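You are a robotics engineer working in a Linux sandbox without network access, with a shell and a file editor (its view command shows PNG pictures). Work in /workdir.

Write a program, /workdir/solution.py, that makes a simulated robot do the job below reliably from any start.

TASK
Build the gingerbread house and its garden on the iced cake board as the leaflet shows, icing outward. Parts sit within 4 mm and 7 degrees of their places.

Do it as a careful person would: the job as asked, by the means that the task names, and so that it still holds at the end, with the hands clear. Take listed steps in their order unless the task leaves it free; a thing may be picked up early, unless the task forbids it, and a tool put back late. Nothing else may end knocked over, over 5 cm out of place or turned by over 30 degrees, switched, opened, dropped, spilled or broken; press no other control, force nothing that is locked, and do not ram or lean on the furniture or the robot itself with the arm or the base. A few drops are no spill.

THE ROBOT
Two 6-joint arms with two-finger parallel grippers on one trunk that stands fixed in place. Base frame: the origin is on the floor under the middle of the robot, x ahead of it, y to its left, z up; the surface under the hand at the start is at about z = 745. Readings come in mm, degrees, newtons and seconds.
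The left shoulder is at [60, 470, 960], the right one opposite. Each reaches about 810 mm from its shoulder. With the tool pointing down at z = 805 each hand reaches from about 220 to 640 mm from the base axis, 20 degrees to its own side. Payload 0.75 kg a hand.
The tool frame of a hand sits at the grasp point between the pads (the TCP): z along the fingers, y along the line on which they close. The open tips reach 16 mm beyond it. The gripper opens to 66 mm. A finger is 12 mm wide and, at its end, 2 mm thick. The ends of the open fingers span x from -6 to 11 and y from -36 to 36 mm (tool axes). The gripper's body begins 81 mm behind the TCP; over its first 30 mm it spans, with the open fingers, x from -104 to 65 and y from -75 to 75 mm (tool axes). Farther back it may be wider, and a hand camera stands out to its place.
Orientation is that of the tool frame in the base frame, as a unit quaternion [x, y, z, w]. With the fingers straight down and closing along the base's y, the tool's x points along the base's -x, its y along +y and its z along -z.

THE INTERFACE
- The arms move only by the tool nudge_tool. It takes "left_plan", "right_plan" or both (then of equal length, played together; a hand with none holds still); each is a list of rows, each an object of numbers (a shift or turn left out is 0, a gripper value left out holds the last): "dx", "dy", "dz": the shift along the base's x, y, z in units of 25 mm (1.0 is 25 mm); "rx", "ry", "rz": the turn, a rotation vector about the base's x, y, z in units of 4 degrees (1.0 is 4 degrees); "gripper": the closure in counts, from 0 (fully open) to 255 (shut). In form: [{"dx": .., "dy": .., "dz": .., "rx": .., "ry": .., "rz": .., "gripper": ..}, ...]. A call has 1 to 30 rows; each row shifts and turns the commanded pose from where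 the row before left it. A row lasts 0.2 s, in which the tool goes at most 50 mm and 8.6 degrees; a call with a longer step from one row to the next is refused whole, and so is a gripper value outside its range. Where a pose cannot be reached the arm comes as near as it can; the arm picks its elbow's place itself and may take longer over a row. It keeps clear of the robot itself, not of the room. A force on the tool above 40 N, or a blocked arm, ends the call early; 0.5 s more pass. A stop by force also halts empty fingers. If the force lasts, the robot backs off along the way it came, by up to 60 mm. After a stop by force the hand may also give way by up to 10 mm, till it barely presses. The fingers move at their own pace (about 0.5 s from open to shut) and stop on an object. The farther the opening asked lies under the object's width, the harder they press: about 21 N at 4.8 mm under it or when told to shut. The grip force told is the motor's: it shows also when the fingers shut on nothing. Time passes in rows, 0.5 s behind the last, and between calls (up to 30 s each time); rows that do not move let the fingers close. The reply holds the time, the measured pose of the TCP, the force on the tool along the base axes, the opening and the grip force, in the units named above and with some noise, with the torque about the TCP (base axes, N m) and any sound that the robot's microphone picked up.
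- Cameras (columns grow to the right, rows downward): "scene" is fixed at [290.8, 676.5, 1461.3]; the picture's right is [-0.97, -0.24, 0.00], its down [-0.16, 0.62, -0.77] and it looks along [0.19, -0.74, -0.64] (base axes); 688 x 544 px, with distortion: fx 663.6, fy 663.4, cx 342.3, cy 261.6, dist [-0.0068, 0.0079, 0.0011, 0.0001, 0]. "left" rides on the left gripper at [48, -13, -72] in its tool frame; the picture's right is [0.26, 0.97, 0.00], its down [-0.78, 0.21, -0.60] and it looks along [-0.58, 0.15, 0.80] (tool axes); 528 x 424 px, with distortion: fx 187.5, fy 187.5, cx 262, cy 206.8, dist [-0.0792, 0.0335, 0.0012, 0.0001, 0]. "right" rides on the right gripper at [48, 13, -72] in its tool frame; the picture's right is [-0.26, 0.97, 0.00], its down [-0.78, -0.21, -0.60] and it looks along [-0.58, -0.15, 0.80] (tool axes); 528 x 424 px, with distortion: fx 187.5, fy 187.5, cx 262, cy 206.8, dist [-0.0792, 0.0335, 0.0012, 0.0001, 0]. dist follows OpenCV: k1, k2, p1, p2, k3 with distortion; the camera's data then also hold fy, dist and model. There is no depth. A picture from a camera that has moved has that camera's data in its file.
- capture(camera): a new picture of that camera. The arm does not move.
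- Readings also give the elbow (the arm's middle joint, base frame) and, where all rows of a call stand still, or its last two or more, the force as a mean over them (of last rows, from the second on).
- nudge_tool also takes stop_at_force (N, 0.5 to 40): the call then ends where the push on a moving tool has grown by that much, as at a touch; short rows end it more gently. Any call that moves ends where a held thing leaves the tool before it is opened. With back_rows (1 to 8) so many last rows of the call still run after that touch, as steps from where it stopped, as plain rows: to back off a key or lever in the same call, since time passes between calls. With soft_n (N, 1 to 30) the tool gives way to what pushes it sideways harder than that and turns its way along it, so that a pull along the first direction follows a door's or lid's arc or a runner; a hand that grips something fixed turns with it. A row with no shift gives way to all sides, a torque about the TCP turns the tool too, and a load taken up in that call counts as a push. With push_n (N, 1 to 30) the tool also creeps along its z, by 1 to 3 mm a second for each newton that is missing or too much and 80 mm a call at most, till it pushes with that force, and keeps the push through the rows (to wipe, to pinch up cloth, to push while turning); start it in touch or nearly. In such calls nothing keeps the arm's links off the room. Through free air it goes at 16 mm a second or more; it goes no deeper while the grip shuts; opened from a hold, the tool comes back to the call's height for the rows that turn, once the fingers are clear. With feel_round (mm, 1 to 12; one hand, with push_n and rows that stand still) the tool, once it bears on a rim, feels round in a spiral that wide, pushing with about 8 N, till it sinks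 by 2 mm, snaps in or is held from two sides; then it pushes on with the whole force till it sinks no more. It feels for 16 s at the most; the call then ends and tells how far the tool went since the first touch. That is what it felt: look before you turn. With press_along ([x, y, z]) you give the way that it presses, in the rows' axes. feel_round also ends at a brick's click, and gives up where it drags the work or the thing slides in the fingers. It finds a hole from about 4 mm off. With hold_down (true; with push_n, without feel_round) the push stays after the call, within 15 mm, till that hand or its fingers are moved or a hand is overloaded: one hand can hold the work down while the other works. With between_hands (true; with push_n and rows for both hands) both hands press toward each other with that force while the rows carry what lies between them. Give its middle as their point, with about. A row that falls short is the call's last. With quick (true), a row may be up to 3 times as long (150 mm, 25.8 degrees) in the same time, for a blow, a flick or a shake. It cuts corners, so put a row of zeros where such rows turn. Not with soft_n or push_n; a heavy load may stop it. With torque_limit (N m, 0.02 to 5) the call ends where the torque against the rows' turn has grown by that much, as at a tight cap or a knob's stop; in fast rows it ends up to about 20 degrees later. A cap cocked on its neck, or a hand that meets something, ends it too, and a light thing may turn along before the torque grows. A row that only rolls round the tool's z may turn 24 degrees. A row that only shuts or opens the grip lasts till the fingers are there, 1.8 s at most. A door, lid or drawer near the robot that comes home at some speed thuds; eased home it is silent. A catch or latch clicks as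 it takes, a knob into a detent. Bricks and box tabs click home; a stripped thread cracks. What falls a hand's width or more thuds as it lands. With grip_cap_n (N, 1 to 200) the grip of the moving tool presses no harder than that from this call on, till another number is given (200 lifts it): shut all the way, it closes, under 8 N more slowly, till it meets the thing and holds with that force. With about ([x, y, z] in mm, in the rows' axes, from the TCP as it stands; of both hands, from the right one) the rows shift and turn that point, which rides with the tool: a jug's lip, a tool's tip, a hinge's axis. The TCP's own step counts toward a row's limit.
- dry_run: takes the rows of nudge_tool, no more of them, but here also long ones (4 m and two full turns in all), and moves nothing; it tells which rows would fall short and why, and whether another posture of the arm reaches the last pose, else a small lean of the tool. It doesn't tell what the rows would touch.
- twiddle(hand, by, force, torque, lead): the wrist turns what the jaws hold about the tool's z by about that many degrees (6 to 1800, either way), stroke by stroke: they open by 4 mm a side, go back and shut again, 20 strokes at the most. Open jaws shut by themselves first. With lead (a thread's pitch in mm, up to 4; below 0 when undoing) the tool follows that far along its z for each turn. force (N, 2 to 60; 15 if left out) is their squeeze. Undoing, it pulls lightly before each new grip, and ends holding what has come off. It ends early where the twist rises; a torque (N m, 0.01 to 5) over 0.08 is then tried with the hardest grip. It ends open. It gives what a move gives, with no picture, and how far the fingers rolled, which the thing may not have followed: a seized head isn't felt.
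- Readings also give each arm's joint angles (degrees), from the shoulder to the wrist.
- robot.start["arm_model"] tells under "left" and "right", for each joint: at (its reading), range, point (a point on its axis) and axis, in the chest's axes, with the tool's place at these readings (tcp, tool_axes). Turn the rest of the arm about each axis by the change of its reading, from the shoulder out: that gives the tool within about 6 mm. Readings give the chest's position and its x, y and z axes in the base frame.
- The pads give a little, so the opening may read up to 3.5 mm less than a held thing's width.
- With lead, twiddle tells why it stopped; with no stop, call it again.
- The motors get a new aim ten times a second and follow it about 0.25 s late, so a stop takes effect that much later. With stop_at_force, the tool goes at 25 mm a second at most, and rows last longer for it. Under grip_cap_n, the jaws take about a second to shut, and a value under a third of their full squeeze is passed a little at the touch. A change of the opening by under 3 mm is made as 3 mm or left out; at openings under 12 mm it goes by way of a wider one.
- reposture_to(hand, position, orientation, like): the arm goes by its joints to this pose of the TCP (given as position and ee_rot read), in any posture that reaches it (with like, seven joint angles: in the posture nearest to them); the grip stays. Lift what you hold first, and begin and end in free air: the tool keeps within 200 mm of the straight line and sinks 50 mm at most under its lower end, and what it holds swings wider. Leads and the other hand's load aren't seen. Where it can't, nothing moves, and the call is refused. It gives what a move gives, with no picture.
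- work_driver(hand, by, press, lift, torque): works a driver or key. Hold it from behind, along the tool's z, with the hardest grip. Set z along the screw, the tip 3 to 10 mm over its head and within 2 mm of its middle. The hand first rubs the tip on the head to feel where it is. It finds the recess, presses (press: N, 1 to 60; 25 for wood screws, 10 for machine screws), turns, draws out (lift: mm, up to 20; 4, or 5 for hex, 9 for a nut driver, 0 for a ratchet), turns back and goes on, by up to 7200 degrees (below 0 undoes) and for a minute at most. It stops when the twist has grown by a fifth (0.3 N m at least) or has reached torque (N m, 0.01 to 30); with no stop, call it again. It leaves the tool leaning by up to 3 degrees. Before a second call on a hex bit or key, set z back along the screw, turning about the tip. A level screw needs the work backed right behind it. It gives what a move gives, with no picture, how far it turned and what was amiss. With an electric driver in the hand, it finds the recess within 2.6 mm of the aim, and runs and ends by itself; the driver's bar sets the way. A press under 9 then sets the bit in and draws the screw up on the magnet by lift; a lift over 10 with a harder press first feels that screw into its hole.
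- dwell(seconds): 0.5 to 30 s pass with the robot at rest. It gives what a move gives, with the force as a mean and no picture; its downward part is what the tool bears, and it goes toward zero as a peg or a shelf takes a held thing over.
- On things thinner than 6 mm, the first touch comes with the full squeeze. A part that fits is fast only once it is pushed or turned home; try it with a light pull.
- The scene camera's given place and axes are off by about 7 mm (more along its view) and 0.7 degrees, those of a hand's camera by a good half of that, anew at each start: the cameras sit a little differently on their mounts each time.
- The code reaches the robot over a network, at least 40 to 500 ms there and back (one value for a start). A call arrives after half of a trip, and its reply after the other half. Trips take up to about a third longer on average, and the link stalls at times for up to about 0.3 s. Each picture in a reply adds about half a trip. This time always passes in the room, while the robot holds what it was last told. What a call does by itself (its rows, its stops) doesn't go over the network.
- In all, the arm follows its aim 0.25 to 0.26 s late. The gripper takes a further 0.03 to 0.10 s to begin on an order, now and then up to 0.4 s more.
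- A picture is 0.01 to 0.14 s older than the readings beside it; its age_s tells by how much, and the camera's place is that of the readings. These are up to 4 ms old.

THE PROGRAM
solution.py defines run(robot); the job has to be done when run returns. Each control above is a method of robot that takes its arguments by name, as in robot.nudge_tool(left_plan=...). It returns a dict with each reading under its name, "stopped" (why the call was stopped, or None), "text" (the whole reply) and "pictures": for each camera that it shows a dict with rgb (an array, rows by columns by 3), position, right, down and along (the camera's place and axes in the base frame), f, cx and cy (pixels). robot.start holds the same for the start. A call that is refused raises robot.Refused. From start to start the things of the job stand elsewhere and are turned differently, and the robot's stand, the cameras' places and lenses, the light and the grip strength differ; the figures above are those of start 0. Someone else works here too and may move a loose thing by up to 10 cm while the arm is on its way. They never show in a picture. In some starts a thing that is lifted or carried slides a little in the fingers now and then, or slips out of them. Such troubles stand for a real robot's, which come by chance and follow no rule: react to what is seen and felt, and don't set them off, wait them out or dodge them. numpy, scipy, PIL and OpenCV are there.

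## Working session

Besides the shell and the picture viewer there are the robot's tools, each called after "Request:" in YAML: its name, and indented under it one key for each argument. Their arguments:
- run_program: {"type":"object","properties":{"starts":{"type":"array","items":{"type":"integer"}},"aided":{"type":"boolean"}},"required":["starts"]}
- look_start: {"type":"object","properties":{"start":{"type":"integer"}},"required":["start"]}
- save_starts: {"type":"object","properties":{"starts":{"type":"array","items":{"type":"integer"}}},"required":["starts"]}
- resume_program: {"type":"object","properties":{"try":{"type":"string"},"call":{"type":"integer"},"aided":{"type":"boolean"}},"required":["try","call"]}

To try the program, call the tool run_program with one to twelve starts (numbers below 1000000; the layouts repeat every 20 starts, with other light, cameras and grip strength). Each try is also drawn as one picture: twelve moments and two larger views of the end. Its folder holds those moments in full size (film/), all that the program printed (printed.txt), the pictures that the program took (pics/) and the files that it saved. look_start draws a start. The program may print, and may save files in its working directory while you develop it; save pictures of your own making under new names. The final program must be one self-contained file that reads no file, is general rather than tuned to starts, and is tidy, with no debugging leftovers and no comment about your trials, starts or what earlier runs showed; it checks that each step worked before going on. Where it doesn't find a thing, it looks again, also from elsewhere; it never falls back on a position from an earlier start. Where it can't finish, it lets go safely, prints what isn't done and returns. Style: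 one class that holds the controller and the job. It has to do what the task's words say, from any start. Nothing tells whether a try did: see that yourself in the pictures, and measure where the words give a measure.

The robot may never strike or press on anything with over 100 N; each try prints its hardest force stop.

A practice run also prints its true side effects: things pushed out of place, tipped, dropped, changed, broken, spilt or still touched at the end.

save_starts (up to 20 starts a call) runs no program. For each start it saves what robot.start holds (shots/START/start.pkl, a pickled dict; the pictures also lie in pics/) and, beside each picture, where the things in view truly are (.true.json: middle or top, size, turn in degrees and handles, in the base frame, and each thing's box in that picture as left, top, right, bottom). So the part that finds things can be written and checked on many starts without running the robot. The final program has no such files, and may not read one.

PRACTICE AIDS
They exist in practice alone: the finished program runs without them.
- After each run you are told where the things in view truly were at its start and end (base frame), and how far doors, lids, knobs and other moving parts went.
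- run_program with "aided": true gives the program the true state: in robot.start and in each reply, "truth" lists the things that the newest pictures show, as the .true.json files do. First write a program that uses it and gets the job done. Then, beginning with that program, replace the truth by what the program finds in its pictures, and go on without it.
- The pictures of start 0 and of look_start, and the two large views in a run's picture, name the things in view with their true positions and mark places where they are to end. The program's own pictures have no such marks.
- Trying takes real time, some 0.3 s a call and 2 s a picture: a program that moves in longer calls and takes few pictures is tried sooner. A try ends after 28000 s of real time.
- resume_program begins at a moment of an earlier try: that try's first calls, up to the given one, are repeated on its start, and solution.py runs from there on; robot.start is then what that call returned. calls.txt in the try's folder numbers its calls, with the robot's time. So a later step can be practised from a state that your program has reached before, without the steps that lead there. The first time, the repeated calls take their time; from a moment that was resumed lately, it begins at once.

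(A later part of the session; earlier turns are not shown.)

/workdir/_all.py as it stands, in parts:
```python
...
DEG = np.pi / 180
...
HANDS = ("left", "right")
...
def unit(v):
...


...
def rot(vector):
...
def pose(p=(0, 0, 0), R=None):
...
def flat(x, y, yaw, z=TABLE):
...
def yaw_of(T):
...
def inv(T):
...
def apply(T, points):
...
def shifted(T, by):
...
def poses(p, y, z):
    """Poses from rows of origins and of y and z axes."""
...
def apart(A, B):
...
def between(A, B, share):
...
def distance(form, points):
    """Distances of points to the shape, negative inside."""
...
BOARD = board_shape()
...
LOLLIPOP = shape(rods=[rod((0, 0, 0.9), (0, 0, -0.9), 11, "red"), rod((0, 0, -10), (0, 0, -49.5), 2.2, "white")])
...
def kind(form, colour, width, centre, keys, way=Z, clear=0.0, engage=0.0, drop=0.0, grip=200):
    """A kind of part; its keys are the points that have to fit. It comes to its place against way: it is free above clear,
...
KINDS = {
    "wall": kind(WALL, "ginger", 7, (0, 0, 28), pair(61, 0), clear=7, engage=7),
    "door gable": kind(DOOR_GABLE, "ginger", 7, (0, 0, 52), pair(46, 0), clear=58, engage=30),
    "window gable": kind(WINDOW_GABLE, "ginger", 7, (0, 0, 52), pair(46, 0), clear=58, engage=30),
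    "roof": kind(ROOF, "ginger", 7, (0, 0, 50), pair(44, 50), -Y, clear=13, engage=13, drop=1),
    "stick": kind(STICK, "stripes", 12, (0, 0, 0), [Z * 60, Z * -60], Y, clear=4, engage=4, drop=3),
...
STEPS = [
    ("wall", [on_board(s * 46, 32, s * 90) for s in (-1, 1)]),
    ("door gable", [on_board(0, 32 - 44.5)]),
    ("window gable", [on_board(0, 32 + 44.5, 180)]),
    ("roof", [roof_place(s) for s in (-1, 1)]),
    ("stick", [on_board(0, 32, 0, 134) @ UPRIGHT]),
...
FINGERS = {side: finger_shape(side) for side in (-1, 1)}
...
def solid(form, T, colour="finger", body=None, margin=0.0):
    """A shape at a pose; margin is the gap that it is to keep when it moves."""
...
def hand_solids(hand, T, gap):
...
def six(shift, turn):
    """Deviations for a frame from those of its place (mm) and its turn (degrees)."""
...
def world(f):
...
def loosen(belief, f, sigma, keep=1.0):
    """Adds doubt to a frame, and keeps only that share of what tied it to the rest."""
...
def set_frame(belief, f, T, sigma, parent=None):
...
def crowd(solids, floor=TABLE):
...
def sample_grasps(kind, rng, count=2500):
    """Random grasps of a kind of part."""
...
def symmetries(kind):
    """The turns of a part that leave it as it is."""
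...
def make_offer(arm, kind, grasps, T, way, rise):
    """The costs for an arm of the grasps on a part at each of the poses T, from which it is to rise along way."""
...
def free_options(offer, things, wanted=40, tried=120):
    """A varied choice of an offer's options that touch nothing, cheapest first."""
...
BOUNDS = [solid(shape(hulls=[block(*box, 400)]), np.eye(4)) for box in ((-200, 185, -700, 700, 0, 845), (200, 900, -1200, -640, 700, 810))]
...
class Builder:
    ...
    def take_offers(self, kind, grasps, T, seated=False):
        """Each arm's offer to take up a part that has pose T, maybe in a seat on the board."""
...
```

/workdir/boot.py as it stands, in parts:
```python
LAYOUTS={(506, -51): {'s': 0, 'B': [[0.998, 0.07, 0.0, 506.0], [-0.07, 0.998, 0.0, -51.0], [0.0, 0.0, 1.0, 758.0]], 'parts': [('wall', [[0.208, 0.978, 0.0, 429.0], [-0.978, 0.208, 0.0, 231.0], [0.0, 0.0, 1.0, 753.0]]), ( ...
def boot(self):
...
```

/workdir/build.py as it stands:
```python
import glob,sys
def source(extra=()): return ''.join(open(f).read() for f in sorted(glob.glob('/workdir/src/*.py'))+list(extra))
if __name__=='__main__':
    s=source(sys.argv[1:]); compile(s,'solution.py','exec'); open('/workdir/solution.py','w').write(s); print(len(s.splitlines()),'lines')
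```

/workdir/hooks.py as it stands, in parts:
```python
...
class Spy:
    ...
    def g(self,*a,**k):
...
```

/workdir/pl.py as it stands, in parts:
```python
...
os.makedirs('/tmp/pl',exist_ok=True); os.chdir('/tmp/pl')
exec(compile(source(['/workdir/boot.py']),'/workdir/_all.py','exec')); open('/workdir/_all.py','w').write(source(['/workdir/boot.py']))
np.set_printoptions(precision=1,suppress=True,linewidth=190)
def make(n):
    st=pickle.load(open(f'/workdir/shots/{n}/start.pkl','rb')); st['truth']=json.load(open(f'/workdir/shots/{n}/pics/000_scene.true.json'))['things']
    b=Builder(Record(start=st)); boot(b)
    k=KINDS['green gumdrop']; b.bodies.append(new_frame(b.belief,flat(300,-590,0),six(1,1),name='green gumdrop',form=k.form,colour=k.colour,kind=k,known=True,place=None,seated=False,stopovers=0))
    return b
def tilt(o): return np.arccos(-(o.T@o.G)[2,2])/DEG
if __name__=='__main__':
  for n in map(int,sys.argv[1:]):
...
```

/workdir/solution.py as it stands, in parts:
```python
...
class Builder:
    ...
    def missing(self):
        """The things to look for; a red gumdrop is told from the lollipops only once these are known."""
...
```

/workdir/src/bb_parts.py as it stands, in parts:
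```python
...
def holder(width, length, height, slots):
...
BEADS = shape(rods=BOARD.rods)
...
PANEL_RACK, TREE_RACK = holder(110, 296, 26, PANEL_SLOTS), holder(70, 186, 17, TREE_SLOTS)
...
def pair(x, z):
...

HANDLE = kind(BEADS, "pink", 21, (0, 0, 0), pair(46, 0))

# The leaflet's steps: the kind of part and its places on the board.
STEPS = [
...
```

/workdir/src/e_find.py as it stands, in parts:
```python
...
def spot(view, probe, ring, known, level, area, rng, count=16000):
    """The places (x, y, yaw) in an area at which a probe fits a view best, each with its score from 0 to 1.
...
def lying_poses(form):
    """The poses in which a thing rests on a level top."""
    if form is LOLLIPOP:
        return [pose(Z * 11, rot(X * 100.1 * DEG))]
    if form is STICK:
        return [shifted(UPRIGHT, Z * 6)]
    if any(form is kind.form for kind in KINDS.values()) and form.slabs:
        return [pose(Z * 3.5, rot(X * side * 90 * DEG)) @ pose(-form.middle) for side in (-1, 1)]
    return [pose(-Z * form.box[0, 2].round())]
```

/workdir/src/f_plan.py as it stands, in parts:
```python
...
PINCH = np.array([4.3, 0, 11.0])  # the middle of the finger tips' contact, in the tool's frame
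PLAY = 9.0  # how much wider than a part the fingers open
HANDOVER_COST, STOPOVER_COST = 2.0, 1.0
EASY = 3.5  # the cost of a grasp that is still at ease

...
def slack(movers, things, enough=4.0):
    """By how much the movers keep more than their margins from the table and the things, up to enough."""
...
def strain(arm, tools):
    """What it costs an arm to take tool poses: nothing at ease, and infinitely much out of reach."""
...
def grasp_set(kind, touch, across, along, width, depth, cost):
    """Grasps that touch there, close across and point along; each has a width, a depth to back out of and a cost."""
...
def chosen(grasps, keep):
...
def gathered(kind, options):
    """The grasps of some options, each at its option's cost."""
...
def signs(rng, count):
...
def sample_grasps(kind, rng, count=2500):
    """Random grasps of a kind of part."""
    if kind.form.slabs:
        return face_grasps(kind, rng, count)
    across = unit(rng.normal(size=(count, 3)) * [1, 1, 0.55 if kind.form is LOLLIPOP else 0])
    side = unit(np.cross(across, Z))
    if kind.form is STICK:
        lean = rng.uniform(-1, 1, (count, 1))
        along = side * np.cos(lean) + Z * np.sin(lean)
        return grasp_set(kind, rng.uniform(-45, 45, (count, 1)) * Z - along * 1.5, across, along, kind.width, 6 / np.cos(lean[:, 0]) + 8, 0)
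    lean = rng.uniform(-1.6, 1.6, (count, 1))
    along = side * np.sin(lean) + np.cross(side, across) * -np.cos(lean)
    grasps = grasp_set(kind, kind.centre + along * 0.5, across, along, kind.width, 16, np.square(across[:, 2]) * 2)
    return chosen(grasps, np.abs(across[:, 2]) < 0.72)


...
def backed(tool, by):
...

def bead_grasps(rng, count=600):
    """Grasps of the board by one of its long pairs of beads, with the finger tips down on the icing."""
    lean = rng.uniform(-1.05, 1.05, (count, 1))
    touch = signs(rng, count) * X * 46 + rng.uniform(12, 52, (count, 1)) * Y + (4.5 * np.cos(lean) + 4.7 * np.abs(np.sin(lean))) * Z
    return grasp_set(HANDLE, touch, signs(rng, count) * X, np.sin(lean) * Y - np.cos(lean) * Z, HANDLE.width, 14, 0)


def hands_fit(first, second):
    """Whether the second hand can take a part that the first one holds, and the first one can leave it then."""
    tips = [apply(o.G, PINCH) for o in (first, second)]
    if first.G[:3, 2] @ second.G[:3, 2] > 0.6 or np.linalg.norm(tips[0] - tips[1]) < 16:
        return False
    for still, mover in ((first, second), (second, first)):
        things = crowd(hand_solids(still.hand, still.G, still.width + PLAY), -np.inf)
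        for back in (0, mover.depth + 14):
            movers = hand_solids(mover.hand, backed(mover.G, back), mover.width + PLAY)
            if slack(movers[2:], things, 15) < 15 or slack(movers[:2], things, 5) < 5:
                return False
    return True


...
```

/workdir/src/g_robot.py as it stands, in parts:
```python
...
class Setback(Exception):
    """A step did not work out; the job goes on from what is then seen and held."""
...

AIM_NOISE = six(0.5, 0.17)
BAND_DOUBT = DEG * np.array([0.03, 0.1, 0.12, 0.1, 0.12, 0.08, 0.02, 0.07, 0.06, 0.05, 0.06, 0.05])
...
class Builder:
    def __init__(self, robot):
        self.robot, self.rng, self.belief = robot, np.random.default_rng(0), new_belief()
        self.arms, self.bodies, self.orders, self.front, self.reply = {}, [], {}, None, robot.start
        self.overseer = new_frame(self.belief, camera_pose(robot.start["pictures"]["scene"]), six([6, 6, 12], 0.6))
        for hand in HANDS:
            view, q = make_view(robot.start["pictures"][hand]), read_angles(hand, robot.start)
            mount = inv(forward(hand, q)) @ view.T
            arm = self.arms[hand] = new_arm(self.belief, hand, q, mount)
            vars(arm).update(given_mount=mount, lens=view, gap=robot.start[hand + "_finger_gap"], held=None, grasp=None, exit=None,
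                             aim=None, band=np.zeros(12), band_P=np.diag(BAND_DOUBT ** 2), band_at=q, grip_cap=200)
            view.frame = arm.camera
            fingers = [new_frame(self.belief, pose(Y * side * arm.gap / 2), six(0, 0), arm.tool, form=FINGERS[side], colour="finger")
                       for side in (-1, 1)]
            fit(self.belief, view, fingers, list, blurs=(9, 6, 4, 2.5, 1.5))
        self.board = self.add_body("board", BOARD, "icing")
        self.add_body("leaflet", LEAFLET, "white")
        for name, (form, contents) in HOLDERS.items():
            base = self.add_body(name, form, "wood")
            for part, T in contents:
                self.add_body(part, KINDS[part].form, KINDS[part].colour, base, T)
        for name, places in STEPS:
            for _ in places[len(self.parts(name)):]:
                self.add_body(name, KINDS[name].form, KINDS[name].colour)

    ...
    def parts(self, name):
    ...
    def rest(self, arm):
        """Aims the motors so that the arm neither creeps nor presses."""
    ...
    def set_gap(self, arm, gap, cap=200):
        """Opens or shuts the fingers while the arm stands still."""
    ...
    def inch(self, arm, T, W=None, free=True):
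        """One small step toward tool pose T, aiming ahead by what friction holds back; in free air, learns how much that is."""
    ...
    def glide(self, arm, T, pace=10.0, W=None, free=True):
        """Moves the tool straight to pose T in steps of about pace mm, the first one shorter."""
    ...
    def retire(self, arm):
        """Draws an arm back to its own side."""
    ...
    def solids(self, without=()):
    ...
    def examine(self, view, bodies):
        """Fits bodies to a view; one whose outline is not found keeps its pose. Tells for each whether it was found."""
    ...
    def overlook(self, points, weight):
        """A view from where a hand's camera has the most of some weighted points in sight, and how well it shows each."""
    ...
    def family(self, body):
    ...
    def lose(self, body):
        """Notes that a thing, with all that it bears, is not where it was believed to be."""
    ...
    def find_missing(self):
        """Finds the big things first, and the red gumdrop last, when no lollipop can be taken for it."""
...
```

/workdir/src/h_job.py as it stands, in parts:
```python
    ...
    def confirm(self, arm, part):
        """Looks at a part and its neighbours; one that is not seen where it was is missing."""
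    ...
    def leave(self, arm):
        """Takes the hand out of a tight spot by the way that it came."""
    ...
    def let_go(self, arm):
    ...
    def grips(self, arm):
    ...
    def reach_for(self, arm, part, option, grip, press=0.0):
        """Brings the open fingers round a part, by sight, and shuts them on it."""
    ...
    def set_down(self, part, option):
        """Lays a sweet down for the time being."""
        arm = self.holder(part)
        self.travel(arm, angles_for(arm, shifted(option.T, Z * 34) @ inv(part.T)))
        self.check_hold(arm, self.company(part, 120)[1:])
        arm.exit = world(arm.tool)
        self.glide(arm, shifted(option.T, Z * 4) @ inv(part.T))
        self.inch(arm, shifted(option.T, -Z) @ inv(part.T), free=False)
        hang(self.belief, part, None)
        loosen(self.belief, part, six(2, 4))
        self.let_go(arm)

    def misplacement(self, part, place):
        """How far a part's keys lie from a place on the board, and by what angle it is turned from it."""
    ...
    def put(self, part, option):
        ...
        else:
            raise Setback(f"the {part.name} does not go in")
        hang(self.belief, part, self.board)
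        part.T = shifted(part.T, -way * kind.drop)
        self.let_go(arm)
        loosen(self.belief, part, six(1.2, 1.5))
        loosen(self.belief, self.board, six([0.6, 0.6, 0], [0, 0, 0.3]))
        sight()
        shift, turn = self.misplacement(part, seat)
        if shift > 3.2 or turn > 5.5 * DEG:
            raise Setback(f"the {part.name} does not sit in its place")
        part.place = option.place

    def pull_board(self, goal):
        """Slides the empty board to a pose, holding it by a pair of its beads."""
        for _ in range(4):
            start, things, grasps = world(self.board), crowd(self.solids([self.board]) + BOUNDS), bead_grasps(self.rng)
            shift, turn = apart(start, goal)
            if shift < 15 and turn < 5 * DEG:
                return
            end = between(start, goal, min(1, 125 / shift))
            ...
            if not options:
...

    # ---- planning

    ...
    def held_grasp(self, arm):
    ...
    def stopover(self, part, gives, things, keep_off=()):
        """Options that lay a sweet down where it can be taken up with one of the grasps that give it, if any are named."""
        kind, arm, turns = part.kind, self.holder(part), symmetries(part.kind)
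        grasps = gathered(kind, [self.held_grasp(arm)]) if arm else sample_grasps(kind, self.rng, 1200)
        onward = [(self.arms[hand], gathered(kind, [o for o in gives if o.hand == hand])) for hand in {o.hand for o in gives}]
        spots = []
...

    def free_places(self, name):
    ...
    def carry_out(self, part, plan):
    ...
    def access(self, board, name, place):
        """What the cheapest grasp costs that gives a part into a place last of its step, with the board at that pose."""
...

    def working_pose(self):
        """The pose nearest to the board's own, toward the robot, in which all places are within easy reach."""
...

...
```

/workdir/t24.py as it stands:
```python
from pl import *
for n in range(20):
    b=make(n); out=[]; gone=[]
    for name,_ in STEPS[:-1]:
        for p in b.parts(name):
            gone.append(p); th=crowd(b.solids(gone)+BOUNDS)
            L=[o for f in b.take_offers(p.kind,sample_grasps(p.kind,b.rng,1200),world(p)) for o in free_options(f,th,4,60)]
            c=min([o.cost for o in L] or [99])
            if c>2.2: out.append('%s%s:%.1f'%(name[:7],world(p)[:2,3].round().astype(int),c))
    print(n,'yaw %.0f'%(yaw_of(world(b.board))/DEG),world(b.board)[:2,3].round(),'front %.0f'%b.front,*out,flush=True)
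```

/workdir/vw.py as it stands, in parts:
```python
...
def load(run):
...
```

```bash
cd /workdir
python - <<'E'
import pickle
d={**pickle.load(open('/tmp/lf0.pkl','rb')),**pickle.load(open('/tmp/lf10.pkl','rb'))}; pickle.dump(d,open('/workdir/lf.pkl','wb'))
open('/workdir/boot.py','a').close()
L=open('/workdir/boot.py').readline()
open('/workdir/boot.py','w').write(L+'''def boot(self,n):
    "puts the true layout into the belief (planning studies)"
    import pickle
    L=[L for L in LAYOUTS.values() if L['s']==n][0]; F=pickle.load(open('/workdir/lf.pkl','rb'))
    def M(a): T=np.r_[a,[[0,0,0,1]]]; return pose(T[:3,3],Rotation.from_matrix(T[:3,:3]).as_matrix())
    def lev(T): return flat(*T[:2,3],yaw_of(T))
    P=list(zip(('board','panel rack','tree rack','candy board'),map(M,[L['B']]+L['racks'])))+[('leaflet',lev(F[n,'leaflet']))]
    P+=[(k,M(T)) for k,T in L['parts'] if 'lol' in k or 'gum' in k]+[('green gumdrop',lev(F.get((n,'green gumdrop'),flat(300,-590,0))))]
    for k,T in P:
        x=[x for x in self.parts(k) if not x.known][0]; set_frame(self.belief,x,T,six(1,.3))
        for m in self.family(x): m.known=True
    self.front=min(apply(world(b),b.form.balls[:,:3])[:,0].min() for b in self.bodies)
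''')
s=open('/workdir/pl.py').read(); a=s.index("    st=pickle.load"); b=s.index("def tilt")
open('/workdir/pl.py','w').write(s[:a]+"    b=Builder(Record(start=pickle.load(open(f'/workdir/shots/{n}/start.pkl','rb')))); boot(b,n); return b\n"+s[b:])
E
cat > t23.py <<'E'
from pl import *
rng=np.random.default_rng(0); arms={h:Record(hand=h,errors=np.zeros(12)) for h in HANDS}; GR={n:sample_grasps(KINDS[n],rng,2000) for n,_ in STEPS}
def acc(B,name,place,built):
    k=KINDS[name]; T=B@place; way=T[:3,:3]@k.way; seats=shifted(T,way*k.drop)@symmetries(k)
    return min([o.cost for a in arms.values() for o in free_options(make_offer(a,k,GR[name],seats,way,k.clear+22),crowd(built+BOUNDS),4,60)] or [9.9])
for yaw in (0,10,-10,20,-20):
  print('yaw',yaw)
  for x in (320,350,380,410):
    out=[]
    for y in (-150,-100,-50,0,50,100,150):
        B=flat(x,y,yaw*DEG,758); built=[solid(BOARD,B)]+[solid(KINDS[n].form,B@p) for n,P in STEPS[:5] for p in P]
        out.append('%.1f/%.1f'%tuple(acc(B,'green tree',p,built) for p in STEPS[5][1]))
    print('  ',x,*out,flush=True)
E
export OMP_NUM_THREADS=1 OPENBLAS_NUM_THREADS=1; python t23.py > /tmp/a 2>&1 & python t24.py > /tmp/b 2>&1; wait; cat /tmp/a /tmp/b
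```

```text
yaw 0
   320 9.9/0.4 9.9/0.4 9.9/0.4 9.9/1.3 9.9/0.9 9.9/0.4 9.9/0.4
   350 0.4/0.4 0.4/0.4 0.4/1.1 0.4/3.9 0.4/3.9 0.4/1.3 0.4/0.4
   380 0.4/0.4 0.4/0.8 0.4/9.9 0.4/9.9 0.4/9.9 0.4/1.2 0.4/0.4
   410 0.4/0.4 0.4/1.1 0.4/9.9 0.4/9.9 0.4/9.9 0.4/4.0 0.4/3.9
yaw 10
   320 9.9/0.4 9.9/0.4 9.9/1.3 9.9/3.6 9.9/0.8 9.9/0.4 9.9/0.4
   350 0.4/0.4 0.4/0.4 0.4/1.2 0.4/9.9 0.4/1.1 0.4/0.4 0.4/0.4
   380 0.4/0.4 0.4/3.6 0.4/9.9 0.4/9.9 0.4/9.9 0.4/1.1 0.4/0.4
   410 0.4/1.1 0.4/4.0 0.4/9.9 0.4/9.9 0.4/9.9 0.4/3.6 0.4/1.3
yaw -10
   320 9.9/0.4 9.9/0.4 9.9/0.4 9.9/1.3 9.9/9.9 9.9/0.4 9.9/0.4
   350 0.4/0.4 0.4/0.4 0.4/0.4 0.4/3.4 0.4/9.9 0.4/1.3 0.4/0.4
   380 0.4/0.4 0.4/0.4 0.4/1.5 0.4/9.9 0.4/9.9 0.4/3.1 0.4/0.6
   410 0.4/0.4 0.4/1.3 0.4/4.1 0.4/9.9 0.4/9.9 0.4/9.9 0.4/3.8
yaw 20
   320 9.9/0.4 2.3/0.4 2.3/0.9 2.3/3.7 2.3/0.4 2.3/0.4 2.3/0.4
   350 0.4/0.4 0.4/1.3 0.4/3.8 0.4/9.9 0.4/0.8 0.4/0.4 0.4/0.4
   380 0.4/0.4 0.4/2.6 0.4/9.9 0.4/9.9 0.4/4.1 0.4/0.4 0.4/0.4
   410 0.4/0.9 0.4/9.9 0.4/9.9 0.4/9.9 0.4/9.9 0.4/4.3 0.4/0.4
yaw -20
   320 9.9/0.4 9.9/0.4 9.9/0.4 9.9/0.4 9.9/1.8 9.9/1.3 9.9/0.4
   350 0.4/0.4 0.4/0.4 0.4/0.4 0.4/1.3 0.4/9.9 0.4/0.9 0.4/0.4
   380 0.4/0.4 0.4/0.4 0.4/0.4 0.4/3.4 0.4/9.9 0.4/3.5 0.4/1.1
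   410 0.4/0.4 0.4/0.4 0.4/3.8 0.4/9.9 0.4/9.9 0.4/9.9 0.4/3.6
0 yaw -4 [506. -51.] front 288 white t[ 633 -292]:2.9
1 yaw 180 [452.  55.] front 272
2 yaw -99 [513. -57.] front 301 roof[636 253]:99.0 roof[688 246]:99.0
3 yaw -90 [ 488. -112.] front 278 lollipo[ 696 -253]:99.0
4 yaw 86 [448.  34.] front 263
5 yaw -167 [452.  86.] front 277 white t[ 587 -156]:99.0
6 yaw 8 [434. -19.] front 265 lollipo[ 715 -207]:99.0
7 yaw -30 [502. -19.] front 293 lollipo[ 673 -241]:99.0
8 yaw 91 [534.  25.] front 321 roof[662 297]:99.0
9 yaw 2 [431.  -3.] front 272
10 yaw -178 [482.  63.] front 284 roof[641 301]:99.0
11 yaw -87 [503.  12.] front 303 lollipo[655 -71]:3.0
12 yaw 104 [444. -25.] front 276
13 yaw 169 [429. -84.] front 256
14 yaw 88 [582. -45.] front 326
15 yaw 90 [531. -94.] front 267
16 yaw 164 [480.  22.] front 301
17 yaw -122 [484.  46.] front 288 roof[659 339]:99.0 roof[709 327]:99.0
18 yaw -88 [ 510. -134.] front 288 roof[619 140]:99.0
19 yaw 108 [447.  30.] front 288 lollipo[ 713 -406]:99.0
```

```bash
cd /workdir && python - <<'E'
def sub(path,a,b):
    s=open(path).read(); assert s.count(a)==1,(path,a); open(path,'w').write(s.replace(a,b))
f='src/f_plan.py'
sub(f,'''    lean = rng.uniform(-1.6, 1.6, (count, 1))
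    along = side * np.sin(lean) + np.cross(side, across) * -np.cos(lean)
    grasps = grasp_set(kind, kind.centre + along * 0.5, across, along, kind.width, 16, np.square(across[:, 2]) * 2)
    return chosen(grasps, np.abs(across[:, 2]) < 0.72)
''','''    lean = rng.uniform(-1, 1, (count, 1)) * (2.5 if kind.form is LOLLIPOP else 1.6)
    along = side * np.sin(lean) + np.cross(side, across) * -np.cos(lean)
    grasps = grasp_set(kind, kind.centre + along * 0.5, across, along, kind.width, 16, np.square(across[:, 2]) * 2)
    stem = PINCH - grasps.G[:, None, 2, :3] * np.arange(12, 54, 5)[:, None]
    stem[..., 1] = np.abs(stem[..., 1]) - kind.width / 2
    return chosen(grasps, (distance(FINGERS[1], stem.reshape(-1, 3)).reshape(count, -1).min(1) > 4.5) & (np.abs(across[:, 2]) < 0.78))
''')
E
cat > t34.py <<'E'
from pl import *
for n in (3,6,7,11,19,5,17,1,8,18):
    b=make(n); p=max(b.parts('lollipop'),key=lambda p:world(p)[0,3]); th=crowd(b.solids([x for x in b.bodies if x is p or x.kind and x.parent])+BOUNDS); out=[]
    for cnt in (1200,2500,8000):
        F=b.take_offers(p.kind,sample_grasps(p.kind,b.rng,cnt),world(p)); L=sorted([o for f in F for o in free_options(f,th,4,60)],key=lambda o:o.cost)
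        out.append('%d:%s'%(sum(np.isfinite(f.cost).sum() for f in F),'%.1f/%.0f'%(L[0].cost,tilt(L[0])) if L else '-'))
    print(n,world(p)[:2,3].round(),'stem',-world(p)[:2,2].round(1),*out,'leaflet',world(b.parts('leaflet')[0])[:2,3].round())
E
python t34.py
```

```text
3 [ 696. -253.] stem [-0.2 -1. ] 12:0.8/40 21:1.2/38 69:0.7/50 leaflet [645.  -3.]
6 [ 715. -207.] stem [0. 1.] 1:- 2:- 8:1.9/49 leaflet [690.  98.]
7 [ 673. -241.] stem [-0.9 -0.4] 33:0.1/25 45:0.4/24 185:0.1/26 leaflet [ 746. -159.]
11 [ 694. -484.] stem [-0.5  0.8] 29:0.6/17 53:0.3/32 189:0.3/19 leaflet [731. -58.]
19 [ 713. -406.] stem [-0.9 -0.5] 31:0.1/30 47:0.1/27 174:0.1/25 leaflet [ 692. -113.]
5 [ 709. -314.] stem [0.8 0.6] 36:0.2/40 77:0.2/31 218:0.2/32 leaflet [663.  15.]
17 [ 677. -327.] stem [1.  0.2] 49:0.3/27 116:0.1/20 324:0.2/18 leaflet [733.  15.]
1 [ 655. -204.] stem [-1.   0.2] 30:0.1/30 49:0.2/32 184:0.4/30 leaflet [696.  47.]
8 [ 658. -199.] stem [-0.1  1. ] 12:1.2/41 41:1.1/32 101:0.9/39 leaflet [734. -38.]
18 [ 661. -194.] stem [-0.2  1. ] 10:1.7/39 25:1.8/41 71:1.3/38 leaflet [724. -84.]
```

```bash
cd /workdir && python - <<'E'
def sub(path,a,b):
    s=open(path).read(); assert s.count(a)==1,(path,a); open(path,'w').write(s.replace(a,b))
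f='src/f_plan.py'; h='src/h_job.py'; g='src/g_robot.py'; e='src/e_find.py'
s=open(f).read(); a=s.index("def bead_grasps"); b=s.index("def hands_fit")
open(f,'w').write(s[:a]+'''def handle_grasps(form, rng, count=600):
    """The handle by which a thing is slid, and grasps of it: the board's long pairs of beads, or the lip at a rack's end."""
    lean, side, along = rng.uniform(-1, 1, (count, 1)), signs(rng, count), rng.uniform(-20, 20, (count, 1))
    if form is BOARD:
        handle, across, lengthwise = kind(BEADS, "pink", 21, (0, 0, 0), ()), X, Y
        touch = side * X * 46 + (32 + along) * Y + (4.5 * np.cos(lean) + 4.7 * np.abs(np.sin(lean))) * Z
    else:
        handle, across, lengthwise, lean = kind(form, "wood", 11, (0, 0, 0), ()), Y, X, lean * 0.6
        touch = side * Y * (form.box[1, 1] - 6.9) + along * X + (form.box[1, 2] + 0.5) * Z
    return handle, grasp_set(handle, touch, signs(rng, count) * across, np.sin(lean) * lengthwise - np.cos(lean) * Z, handle.width, 14, 0)


def lane(form, start, goal):
    """The room that a thing sweeps as it slides."""
    return [solid(form, between(start, goal, share)) for share in (0, 0.25, 0.5, 0.75, 1)]


'''+s[b:])
sub('src/bb_parts.py','''HANDLE = kind(BEADS, "pink", 21, (0, 0, 0), pair(46, 0))

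''','')
sub(e,'''        return [pose(Z * 3.5, rot(X * side''','''        return [pose()] + [pose(Z * 3.5, rot(X * side''')
s=open(h).read()
a=s.index("    def pull_board"); b=s.index("    # ---- planning")
s=s[:a]+'''    def slide(self, body, goal):
        """Slides the empty board or a rack over the table to a pose."""
        for _ in range(4):
            start, (handle, grasps) = world(body), handle_grasps(body.form, self.rng)
            shift, turn = apart(start, goal)
            if shift < 12 and turn < 5 * DEG:
                return
            end = between(start, goal, min(1, 125 / shift))
            skew = np.abs(np.cross(grasps.lever @ start[:3, :3].T, unit(end[:3, 3] - start[:3, 3]))[:, 2])
            offers = [make_offer(arm, handle, grasps, start[None], Z, 0) for arm in self.arms.values()]
            for offer in offers:
                offer.cost = offer.cost + strain(offer.arm, end @ grasps.G) + skew / 30
            things, fixed = crowd(self.solids([body]) + BOUNDS), crowd(self.solids(self.family(body)) + BOUNDS)
            options = [o for offer in offers for o in free_options(offer, things, 6) if slack(hand_solids(o.hand, end @ o.G, 30), fixed) > 0]
            if not options:
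                raise Setback(f"no grasp slides the {body.name}")
            option = min(options, key=lambda o: o.cost)
            arm = self.arms[option.hand]
            self.reach_for(arm, body, option, 200, press=2.5)
            grasp = inv(world(body)) @ world(arm.tool)
            aim = shifted(end @ grasp, -Z * 1.5)
            self.glide(arm, aim, free=False)
            lag = (aim - world(arm.tool))[:3, 3] * (X + Y)
            self.inch(arm, shifted(aim, unit(lag) * min(np.linalg.norm(lag), 20)), free=False)
            self.rest(arm)
            moved = world(arm.tool) @ inv(grasp)
            body.T = flat(*moved[:2, 3], yaw_of(moved), start[2, 3])
            loosen(self.belief, body, six([5, 5, 0], [0, 0, 3]))
            self.let_go(arm)
            self.glide(arm, backed(world(arm.tool), 25), 15)
            self.confirm(arm, body)

'''+s[b:]
s=s.replace('''        grasps = gathered(kind, [self.held_grasp(arm)]) if arm else sample_grasps(kind, self.rng, 1200)
''','''        grasps = gathered(kind, [self.held_grasp(arm)]) if arm else sample_grasps(kind, self.rng, 9000)
        if not arm:
            usable = np.any([np.isfinite(offer.cost[0]) for offer in self.take_offers(kind, grasps, world(part))], 0)
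            grasps = chosen(grasps, np.flatnonzero(usable)[:250])
''')
s=s.replace('"""Options that lay a sweet down where','"""Options that lay a part down where').replace('"""Lays a sweet down for','"""Lays a part down for')
a=s.index("    def working_pose")
s=s[:a]+'''    def room_for(self, body, goal):
        """How much room the other boards and racks, with what they bear, leave a thing on its way to a pose."""
        fixed = [s for s in self.solids(self.family(body)) if not s.body.kind or s.body.parent]
        return slack(lane(body.form, world(body), goal)[1:], crowd(fixed + BOUNDS, -np.inf), 15)

    def working_pose(self):
        """A pose of the board, not far from its own, in which all places are within easy reach."""
        start, tasks = world(self.board), [(name, place) for name, places in STEPS[4:] for place in places]
        pulls = np.linspace(0, max(start[0, 3] - self.front - 65, 0), 6)
        moves = sorted(itertools.product(-pulls, np.arange(-180, 181, 30), [0]), key=np.linalg.norm)
        best, least = start, np.inf
        for move in moves:
            board = shifted(start, move)
            bother, worst = np.linalg.norm(move) / 160 + 0.6 * any(move), 0
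            if bother + 0.8 > least:
                break
            room = self.room_for(self.board, board) if any(move) else 15
            bother += np.inf if room < 3 else (15 - room) / 20
            for task in list(tasks):
                if bother + worst >= least:
                    break
                cost = self.access(board, *task)
                if cost > worst:
                    worst, tasks = cost, [task] + [other for other in tasks if other is not task]
            if bother + worst < least:
                best, least = board, bother + worst
        return best

    def reach_cost(self, part, move=0):
        grasps = sample_grasps(part.kind, self.rng, 800)
        return min(offer.cost.min() for offer in self.take_offers(part.kind, grasps, shifted(world(part), move)))

    def rack_pose(self, rack):
        """The nearest pose of a rack in which all that it bears is within easy reach."""
        start, parts = world(rack), self.family(rack)[1:]
        axis = start[:3, 1] * -np.sign(start[0, 1])
        for pull, way in itertools.product(range(25, 130, 15), (axis, -X)):
            goal = shifted(start, way * pull)
            if self.room_for(rack, goal) > 2 and all(self.reach_cost(part, way * (pull - 12)) < EASY for part in parts):
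                return goal
        return start

    # ---- the job

    def fetch(self, body, goal):
        """Slides a thing to a pose, having laid aside the sweets that are in its way."""
        if apart(world(body), goal)[0] < 12:
            return
        way = lane(body.form, world(body), goal)
        for part in self.bodies:
            if part.kind and part.parent is None and slack([solid(part.form, world(part), margin=10)], crowd(way[1:], -np.inf)) < 0:
                plan = self.stopover(part, [], crowd(self.solids([part]) + BOUNDS), way)
                if plan:
                    self.carry_out(part, plan)
        self.slide(body, goal)

    def recover(self):
        """Frees the hands after a setback and finds what is missing."""
        for arm in self.arms.values():
            if arm.held and not self.grips(arm):
                self.lose(arm.held)
            if arm.exit is not None and not arm.held:
                self.set_gap(arm, arm.grasp.width + PLAY)
            self.leave(arm)
        self.find_missing()

    def lay_down(self):
        """Empties the hands onto a free spot."""
        for part in [arm.held for arm in self.arms.values() if arm.held]:
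            self.carry_out(part, self.stopover(part, [], crowd(self.solids([part]) + BOUNDS)))

    def sits(self, part, place):
        shift, turn = self.misplacement(part, place)
        return shift < 3.2 and turn < 5.5 * DEG

    def next_task(self):
        """The part and the place that are due, or None."""
        for name, _ in STEPS:
            parts = self.parts(name)
            for part in parts:
                if part.place is None and part.parent is self.board:
                    part.place = next((place for place in self.free_places(name) if self.sits(part, place)), None)
            free = self.free_places(name)
            if free:
                if len(free) > 1 and name not in self.orders:
                    self.orders[name] = max(free, key=lambda place: self.access(world(self.board), name, place))
                part = min((part for part in parts if part.place is None), key=lambda part: (not self.holder(part), part.parent is not self.board))
                return part, self.orders[name] if len(free) > 1 else free[0]
        return None

    def inspect(self):
        """Looks the work over from several sides; a part that bears no other and is off its place is due again."""
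        parts = self.family(self.board)[1:]
        points, weight, verdicts = np.array([apply(world(part), part.form.middle) for part in parts]), np.ones(len(parts)), []
        for part in parts:
            loosen(self.belief, part, six(0.8, 1.0))
        for _ in range(3):
            view, seen = self.overlook(points, weight)
            weight *= 1 - 0.85 * seen
            verdicts.append(self.examine(view, [self.board] + parts)[1:])
        for part, found in zip(parts, zip(*verdicts)):
            gone = False in found and True not in found
            if part.kind.colour in ("ginger", "green"):
                if gone or not self.sits(part, part.place):
                    print(f"The {part.name} may have shifted.")
            elif gone:
                self.lose(part)
            elif not self.sits(part, part.place):
                part.place = None

    def advance(self):
        """Does the next piece of the job; tells whether there was one."""
        self.recover()
        if not self.homes:
            self.homes = [(body, world(body)) for body in self.bodies if body.form in (PANEL_RACK, TREE_RACK)]
            self.front = min(apply(s.T, s.form.balls[:, :3])[:, 0].min() for s in self.solids())
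        if not self.board_ready:
            self.lay_down()
            self.board_goal = self.working_pose() if self.board_goal is None else self.board_goal
            self.fetch(self.board, self.board_goal)
            self.board_ready = True
        task = self.next_task()
        if task:
            part, place = task
            if any(part.parent is rack for rack, _ in self.homes) and self.reach_cost(part) > EASY:
                self.fetch(part.parent, self.rack_pose(part.parent))
            self.carry_out(part, self.plan(part, place))
            self.inspected = False
            return True
        for rack, home in self.homes:
            if apart(world(rack), home)[0] > 35:
                self.fetch(rack, home)
        if self.inspected:
            return False
        self.inspect()
        self.inspected = True
        return True

    def build(self):
        """Goes on with the job as long as it gets anywhere, and ends with the hands empty and clear."""
        most, patience = 0, PATIENCE
        while patience:
            try:
                if not self.advance():
                    break
            except Setback as setback:
                print(f"Setback: {setback}.")
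            placed = sum(body.place is not None for body in self.bodies)
            most, patience = max(most, placed), PATIENCE if placed > most else patience - 1
        for action in [self.lay_down] * 3 + [lambda arm=arm: self.retire(arm) for arm in self.arms.values()] * 2:
            try:
                action()
            except Setback as setback:
                print(f"Setback: {setback}.")
        undone = [body.name for body in self.bodies if body.kind and body.place is None]
        print("Not in place: " + ", ".join(undone) + "." if undone else "The house and its garden are built.")


def run(robot):
    Builder(robot).build()
'''
s=s.replace('''        shift, turn = self.misplacement(part, seat)
        if shift > 3.2 or turn > 5.5 * DEG:
''','''        if not self.sits(part, seat):
''').replace("if body.form in (PANEL_RACK, TREE_RACK)]","if body.name.endswith(\"rack\")]")
open(h,'w').write(s)
sub(g,'''        self.arms, self.bodies, self.orders, self.front, self.reply = {}, [], {}, None, robot.start
''','''        self.arms, self.bodies, self.orders, self.reply = {}, [], {}, robot.start
        self.front, self.homes, self.board_goal, self.board_ready, self.inspected = 300, [], None, False, False
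''')
sub(g,'''AIM_NOISE = six(0.5, 0.17)''','''PATIENCE = 14  # how many tries in a row may bring no part into its place
AIM_NOISE = six(0.5, 0.17)''')
sub(f,"EASY = 3.5 ","EASY = 2.5 ")
s=open('pl.py').read(); a=s.index("if __name__")
open('pl.py','w').write(s[:a]+'''def aside(b,body,g,out):
    way=lane(body.form,world(body),g)
    for p in b.bodies:
        if p.kind and p.parent is None and slack([solid(p.form,world(p),margin=10)],crowd(way[1:],-np.inf))<0:
            pl=b.stopover(p,[],crowd(b.solids([p])+BOUNDS),way); out.append('aside' if pl else 'NOASIDE'+p.name[:2])
            if pl: p.T=pl[-1].T
    body.T=g
if __name__=='__main__':
  for n in map(int,sys.argv[1:]):
    b=make(n); t0=time.process_time(); s=world(b.board); g=b.working_pose(); out=['%d yaw %.0f %s->%s %.0fs'%(n,yaw_of(s)/DEG,s[:2,3].astype(int),g[:2,3].astype(int),time.process_time()-t0)]
    if apart(s,g)[0]>12: aside(b,b.board,g,out)
    while (t:=b.next_task()):
        p,place=t
        if p.parent and p.parent.name.endswith('rack') and b.reach_cost(p)>EASY: g=b.rack_pose(p.parent); out.append('RACK%.0f'%apart(g,world(p.parent))[0]); aside(b,p.parent,g,out)
        for k in range(3):
            try:
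                pl=b.plan(p,place)
                if not pl: raise Setback
                o=pl[-1]
                if o.place is None: out.append('via%.0f'%o.cost); p.parent=None; p.T=o.T; p.stopovers+=1; continue
                out.append('%s:%s%.0f'%(p.name[:2],''.join(x.hand[0] for x in (pl if hasattr(o,'meeting') else pl[:1])).upper(),o.cost)); break
            except Setback: out.append('FAIL'+p.name[:2])
        p.parent,p.T,p.place=b.board,place,place
    print(' '.join(out),'%.0fs'%(time.process_time()-t0),flush=True)
''')
E
export OMP_NUM_THREADS=1 OPENBLAS_NUM_THREADS=1; timeout 570 python pl.py 0 2 4 6 8 10 12 14 16 18 > /tmp/a 2>&1 & timeout 570 python pl.py 1 3 5 7 9 11 13 15 17 19 > /tmp/b 2>&1; wait; cat /tmp/a /tmp/b | cut -c1-330
```

```text
0 yaw -4 [506 -51]->[414 -81] 22s wa:L1 wa:L1 do:L2 wi:L4 ro:LR5 ro:L5 st:R1 gr:R5 gr:R1 wh:R3 RACK25 wh:R2 lo:R0 lo:R0 re:R0 ye:R0 gr:R0 36s
2 yaw -99 [513 -57]->[513 -57] 4s wa:L2 wa:LR4 do:L3 wi:LR4 RACK70 ro:L3 ro:LR6 st:R2 gr:R1 FAILgr gr:RL5 wh:R2 wh:RL4 lo:R1 lo:R1 re:R0 ye:R0 gr:R0 16s
4 yaw 86 [448  34]->[352   4] 66s aside wa:L1 wa:L1 do:L1 wi:L1 ro:L3 ro:LRL10 st:R0 gr:R1 FAILgr FAILgr FAILgr wh:RL5 wh:R2 lo:R3 lo:R3 re:R0 ye:R1 via2 gr:L0 94s
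6 yaw 8 [434 -19]->[371 -79] 19s aside wa:L1 wa:L1 do:LR4 wi:L1 ro:L2 ro:L5 st:R1 gr:R2 gr:R1 wh:R3 wh:R2 lo:R1 FAILlo lo:R3 re:R0 ye:R0 gr:R0 43s
8 yaw 91 [534  25]->[386  25] 52s aside wa:L1 wa:L1 do:L1 wi:L1 ro:LR6 RACK40 ro:L7 st:R0 gr:R1 FAILgr gr:RL4 wh:R3 wh:RL4 lo:R4 FAILlo FAILlo FAILlo re:R0 via3 ye:L1 via2 gr:L1 108s
10 yaw -178 [482  63]->[375  63] 34s wa:L1 wa:L1 do:L1 wi:L1 ro:L2 RACK25 ro:L5 st:R1 FAILgr FAILgr FAILgr gr:R1 wh:RL4 wh:RL5 FAILlo FAILlo FAILlo FAILlo FAILlo FAILlo via3 via2 re:L0 via3 ye:L2 via2 gr:L2 113s
12 yaw 104 [444 -25]->[382 -25] 42s wa:L1 wa:LR4 do:L1 wi:L1 ro:L2 ro:LR6 st:R1 gr:R1 gr:RL4 wh:R2 wh:RL5 lo:R4 via4 lo:L1 re:R0 via3 ye:L1 via2 gr:L0 73s
1 yaw 180 [452  55]->[360  85] 52s wa:L1 wa:L1 do:L1 wi:L1 ro:L1 ro:L6 st:R1 FAILgr FAILgr FAILgr gr:R2 wh:RL5 wh:R3 via3 lo:L1 via5 lo:L2 via2 re:L1 via3 via2 ye:L0 via2 gr:L0 114s
3 yaw -90 [ 488 -112]->[ 488 -112] 4s wa:R3 wa:LR4 do:L2 wi:LR4 ro:L5 ro:LR5 st:R2 gr:RL4 gr:R1 wh:R2 wh:R3 lo:R1 via3 lo:R1 re:R0 ye:R0 gr:R0 20s
5 yaw -167 [452  86]->[385  56] 32s aside wa:L1 wa:L1 do:L1 wi:L2 ro:L1 ro:L4 st:R1 FAILgr FAILgr FAILgr gr:R1 wh:RL4 RACK25 aside wh:R3 via6 lo:L1 FAILlo via5 via3 via1 re:L0 via2 ye:L1 gr:R1 88s
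7 yaw -30 [502 -19]->[415 -49] 14s wa:LR4 wa:L1 do:L1 wi:L1 ro:L2 ro:LR5 st:R1 gr:R1 gr:R1 wh:R3 wh:R2 lo:R0 via2 lo:R1 re:R0 ye:R0 gr:R0 32s
9 yaw 2 [431  -3]->[374 -93] 40s aside aside wa:L1 wa:L1 do:LR4 wi:L1 ro:L2 ro:LR5 st:R0 gr:R1 gr:R1 wh:R2 wh:R2 lo:R1 lo:R1 re:R0 ye:R0 gr:R0 55s
11 yaw -87 [503  12]->[503  12] 4s wa:L5 wa:L1 do:L2 wi:LRL6 ro:LR6 ro:LR5 st:R3 FAILgr FAILgr gr:RL4 gr:R1 wh:RL4 wh:R3 FAILlo FAILlo FAILlo via3 lo:R1 re:R1 ye:R0 gr:R0 37s
13 yaw 169 [429 -84]->[ 364 -114] 35s wa:L1 wa:L5 do:L3 wi:LR4 ro:L3 ro:L5 st:R1 gr:R1 gr:R1 wh:RLR9 wh:R3 FAILlo via4 lo:L1 via2 lo:L1 re:R0 ye:R0 gr:R0 65s
15 yaw 90 [531 -94]->[371 -94] 36s aside aside wa:L1 wa:R5 do:L1 wi:L2 ro:LR5 ro:L5 st:R1 gr:R5 gr:R1 wh:R2 wh:R3 lo:R3 lo:R1 re:R0 ye:R0 gr:R1 50s
17 yaw -122 [484  46]->[484  46] 4s wa:L1 wa:L1 do:L2 wi:LR4 RACK100 ro:L1 ro:LRL7 st:RL3 gr:R1 FAILgr FAILgr FAILgr wh:RL5 wh:R3 via2 lo:L1 lo:R1 via1 re:L0 ye:R1 gr:R0 29s
```

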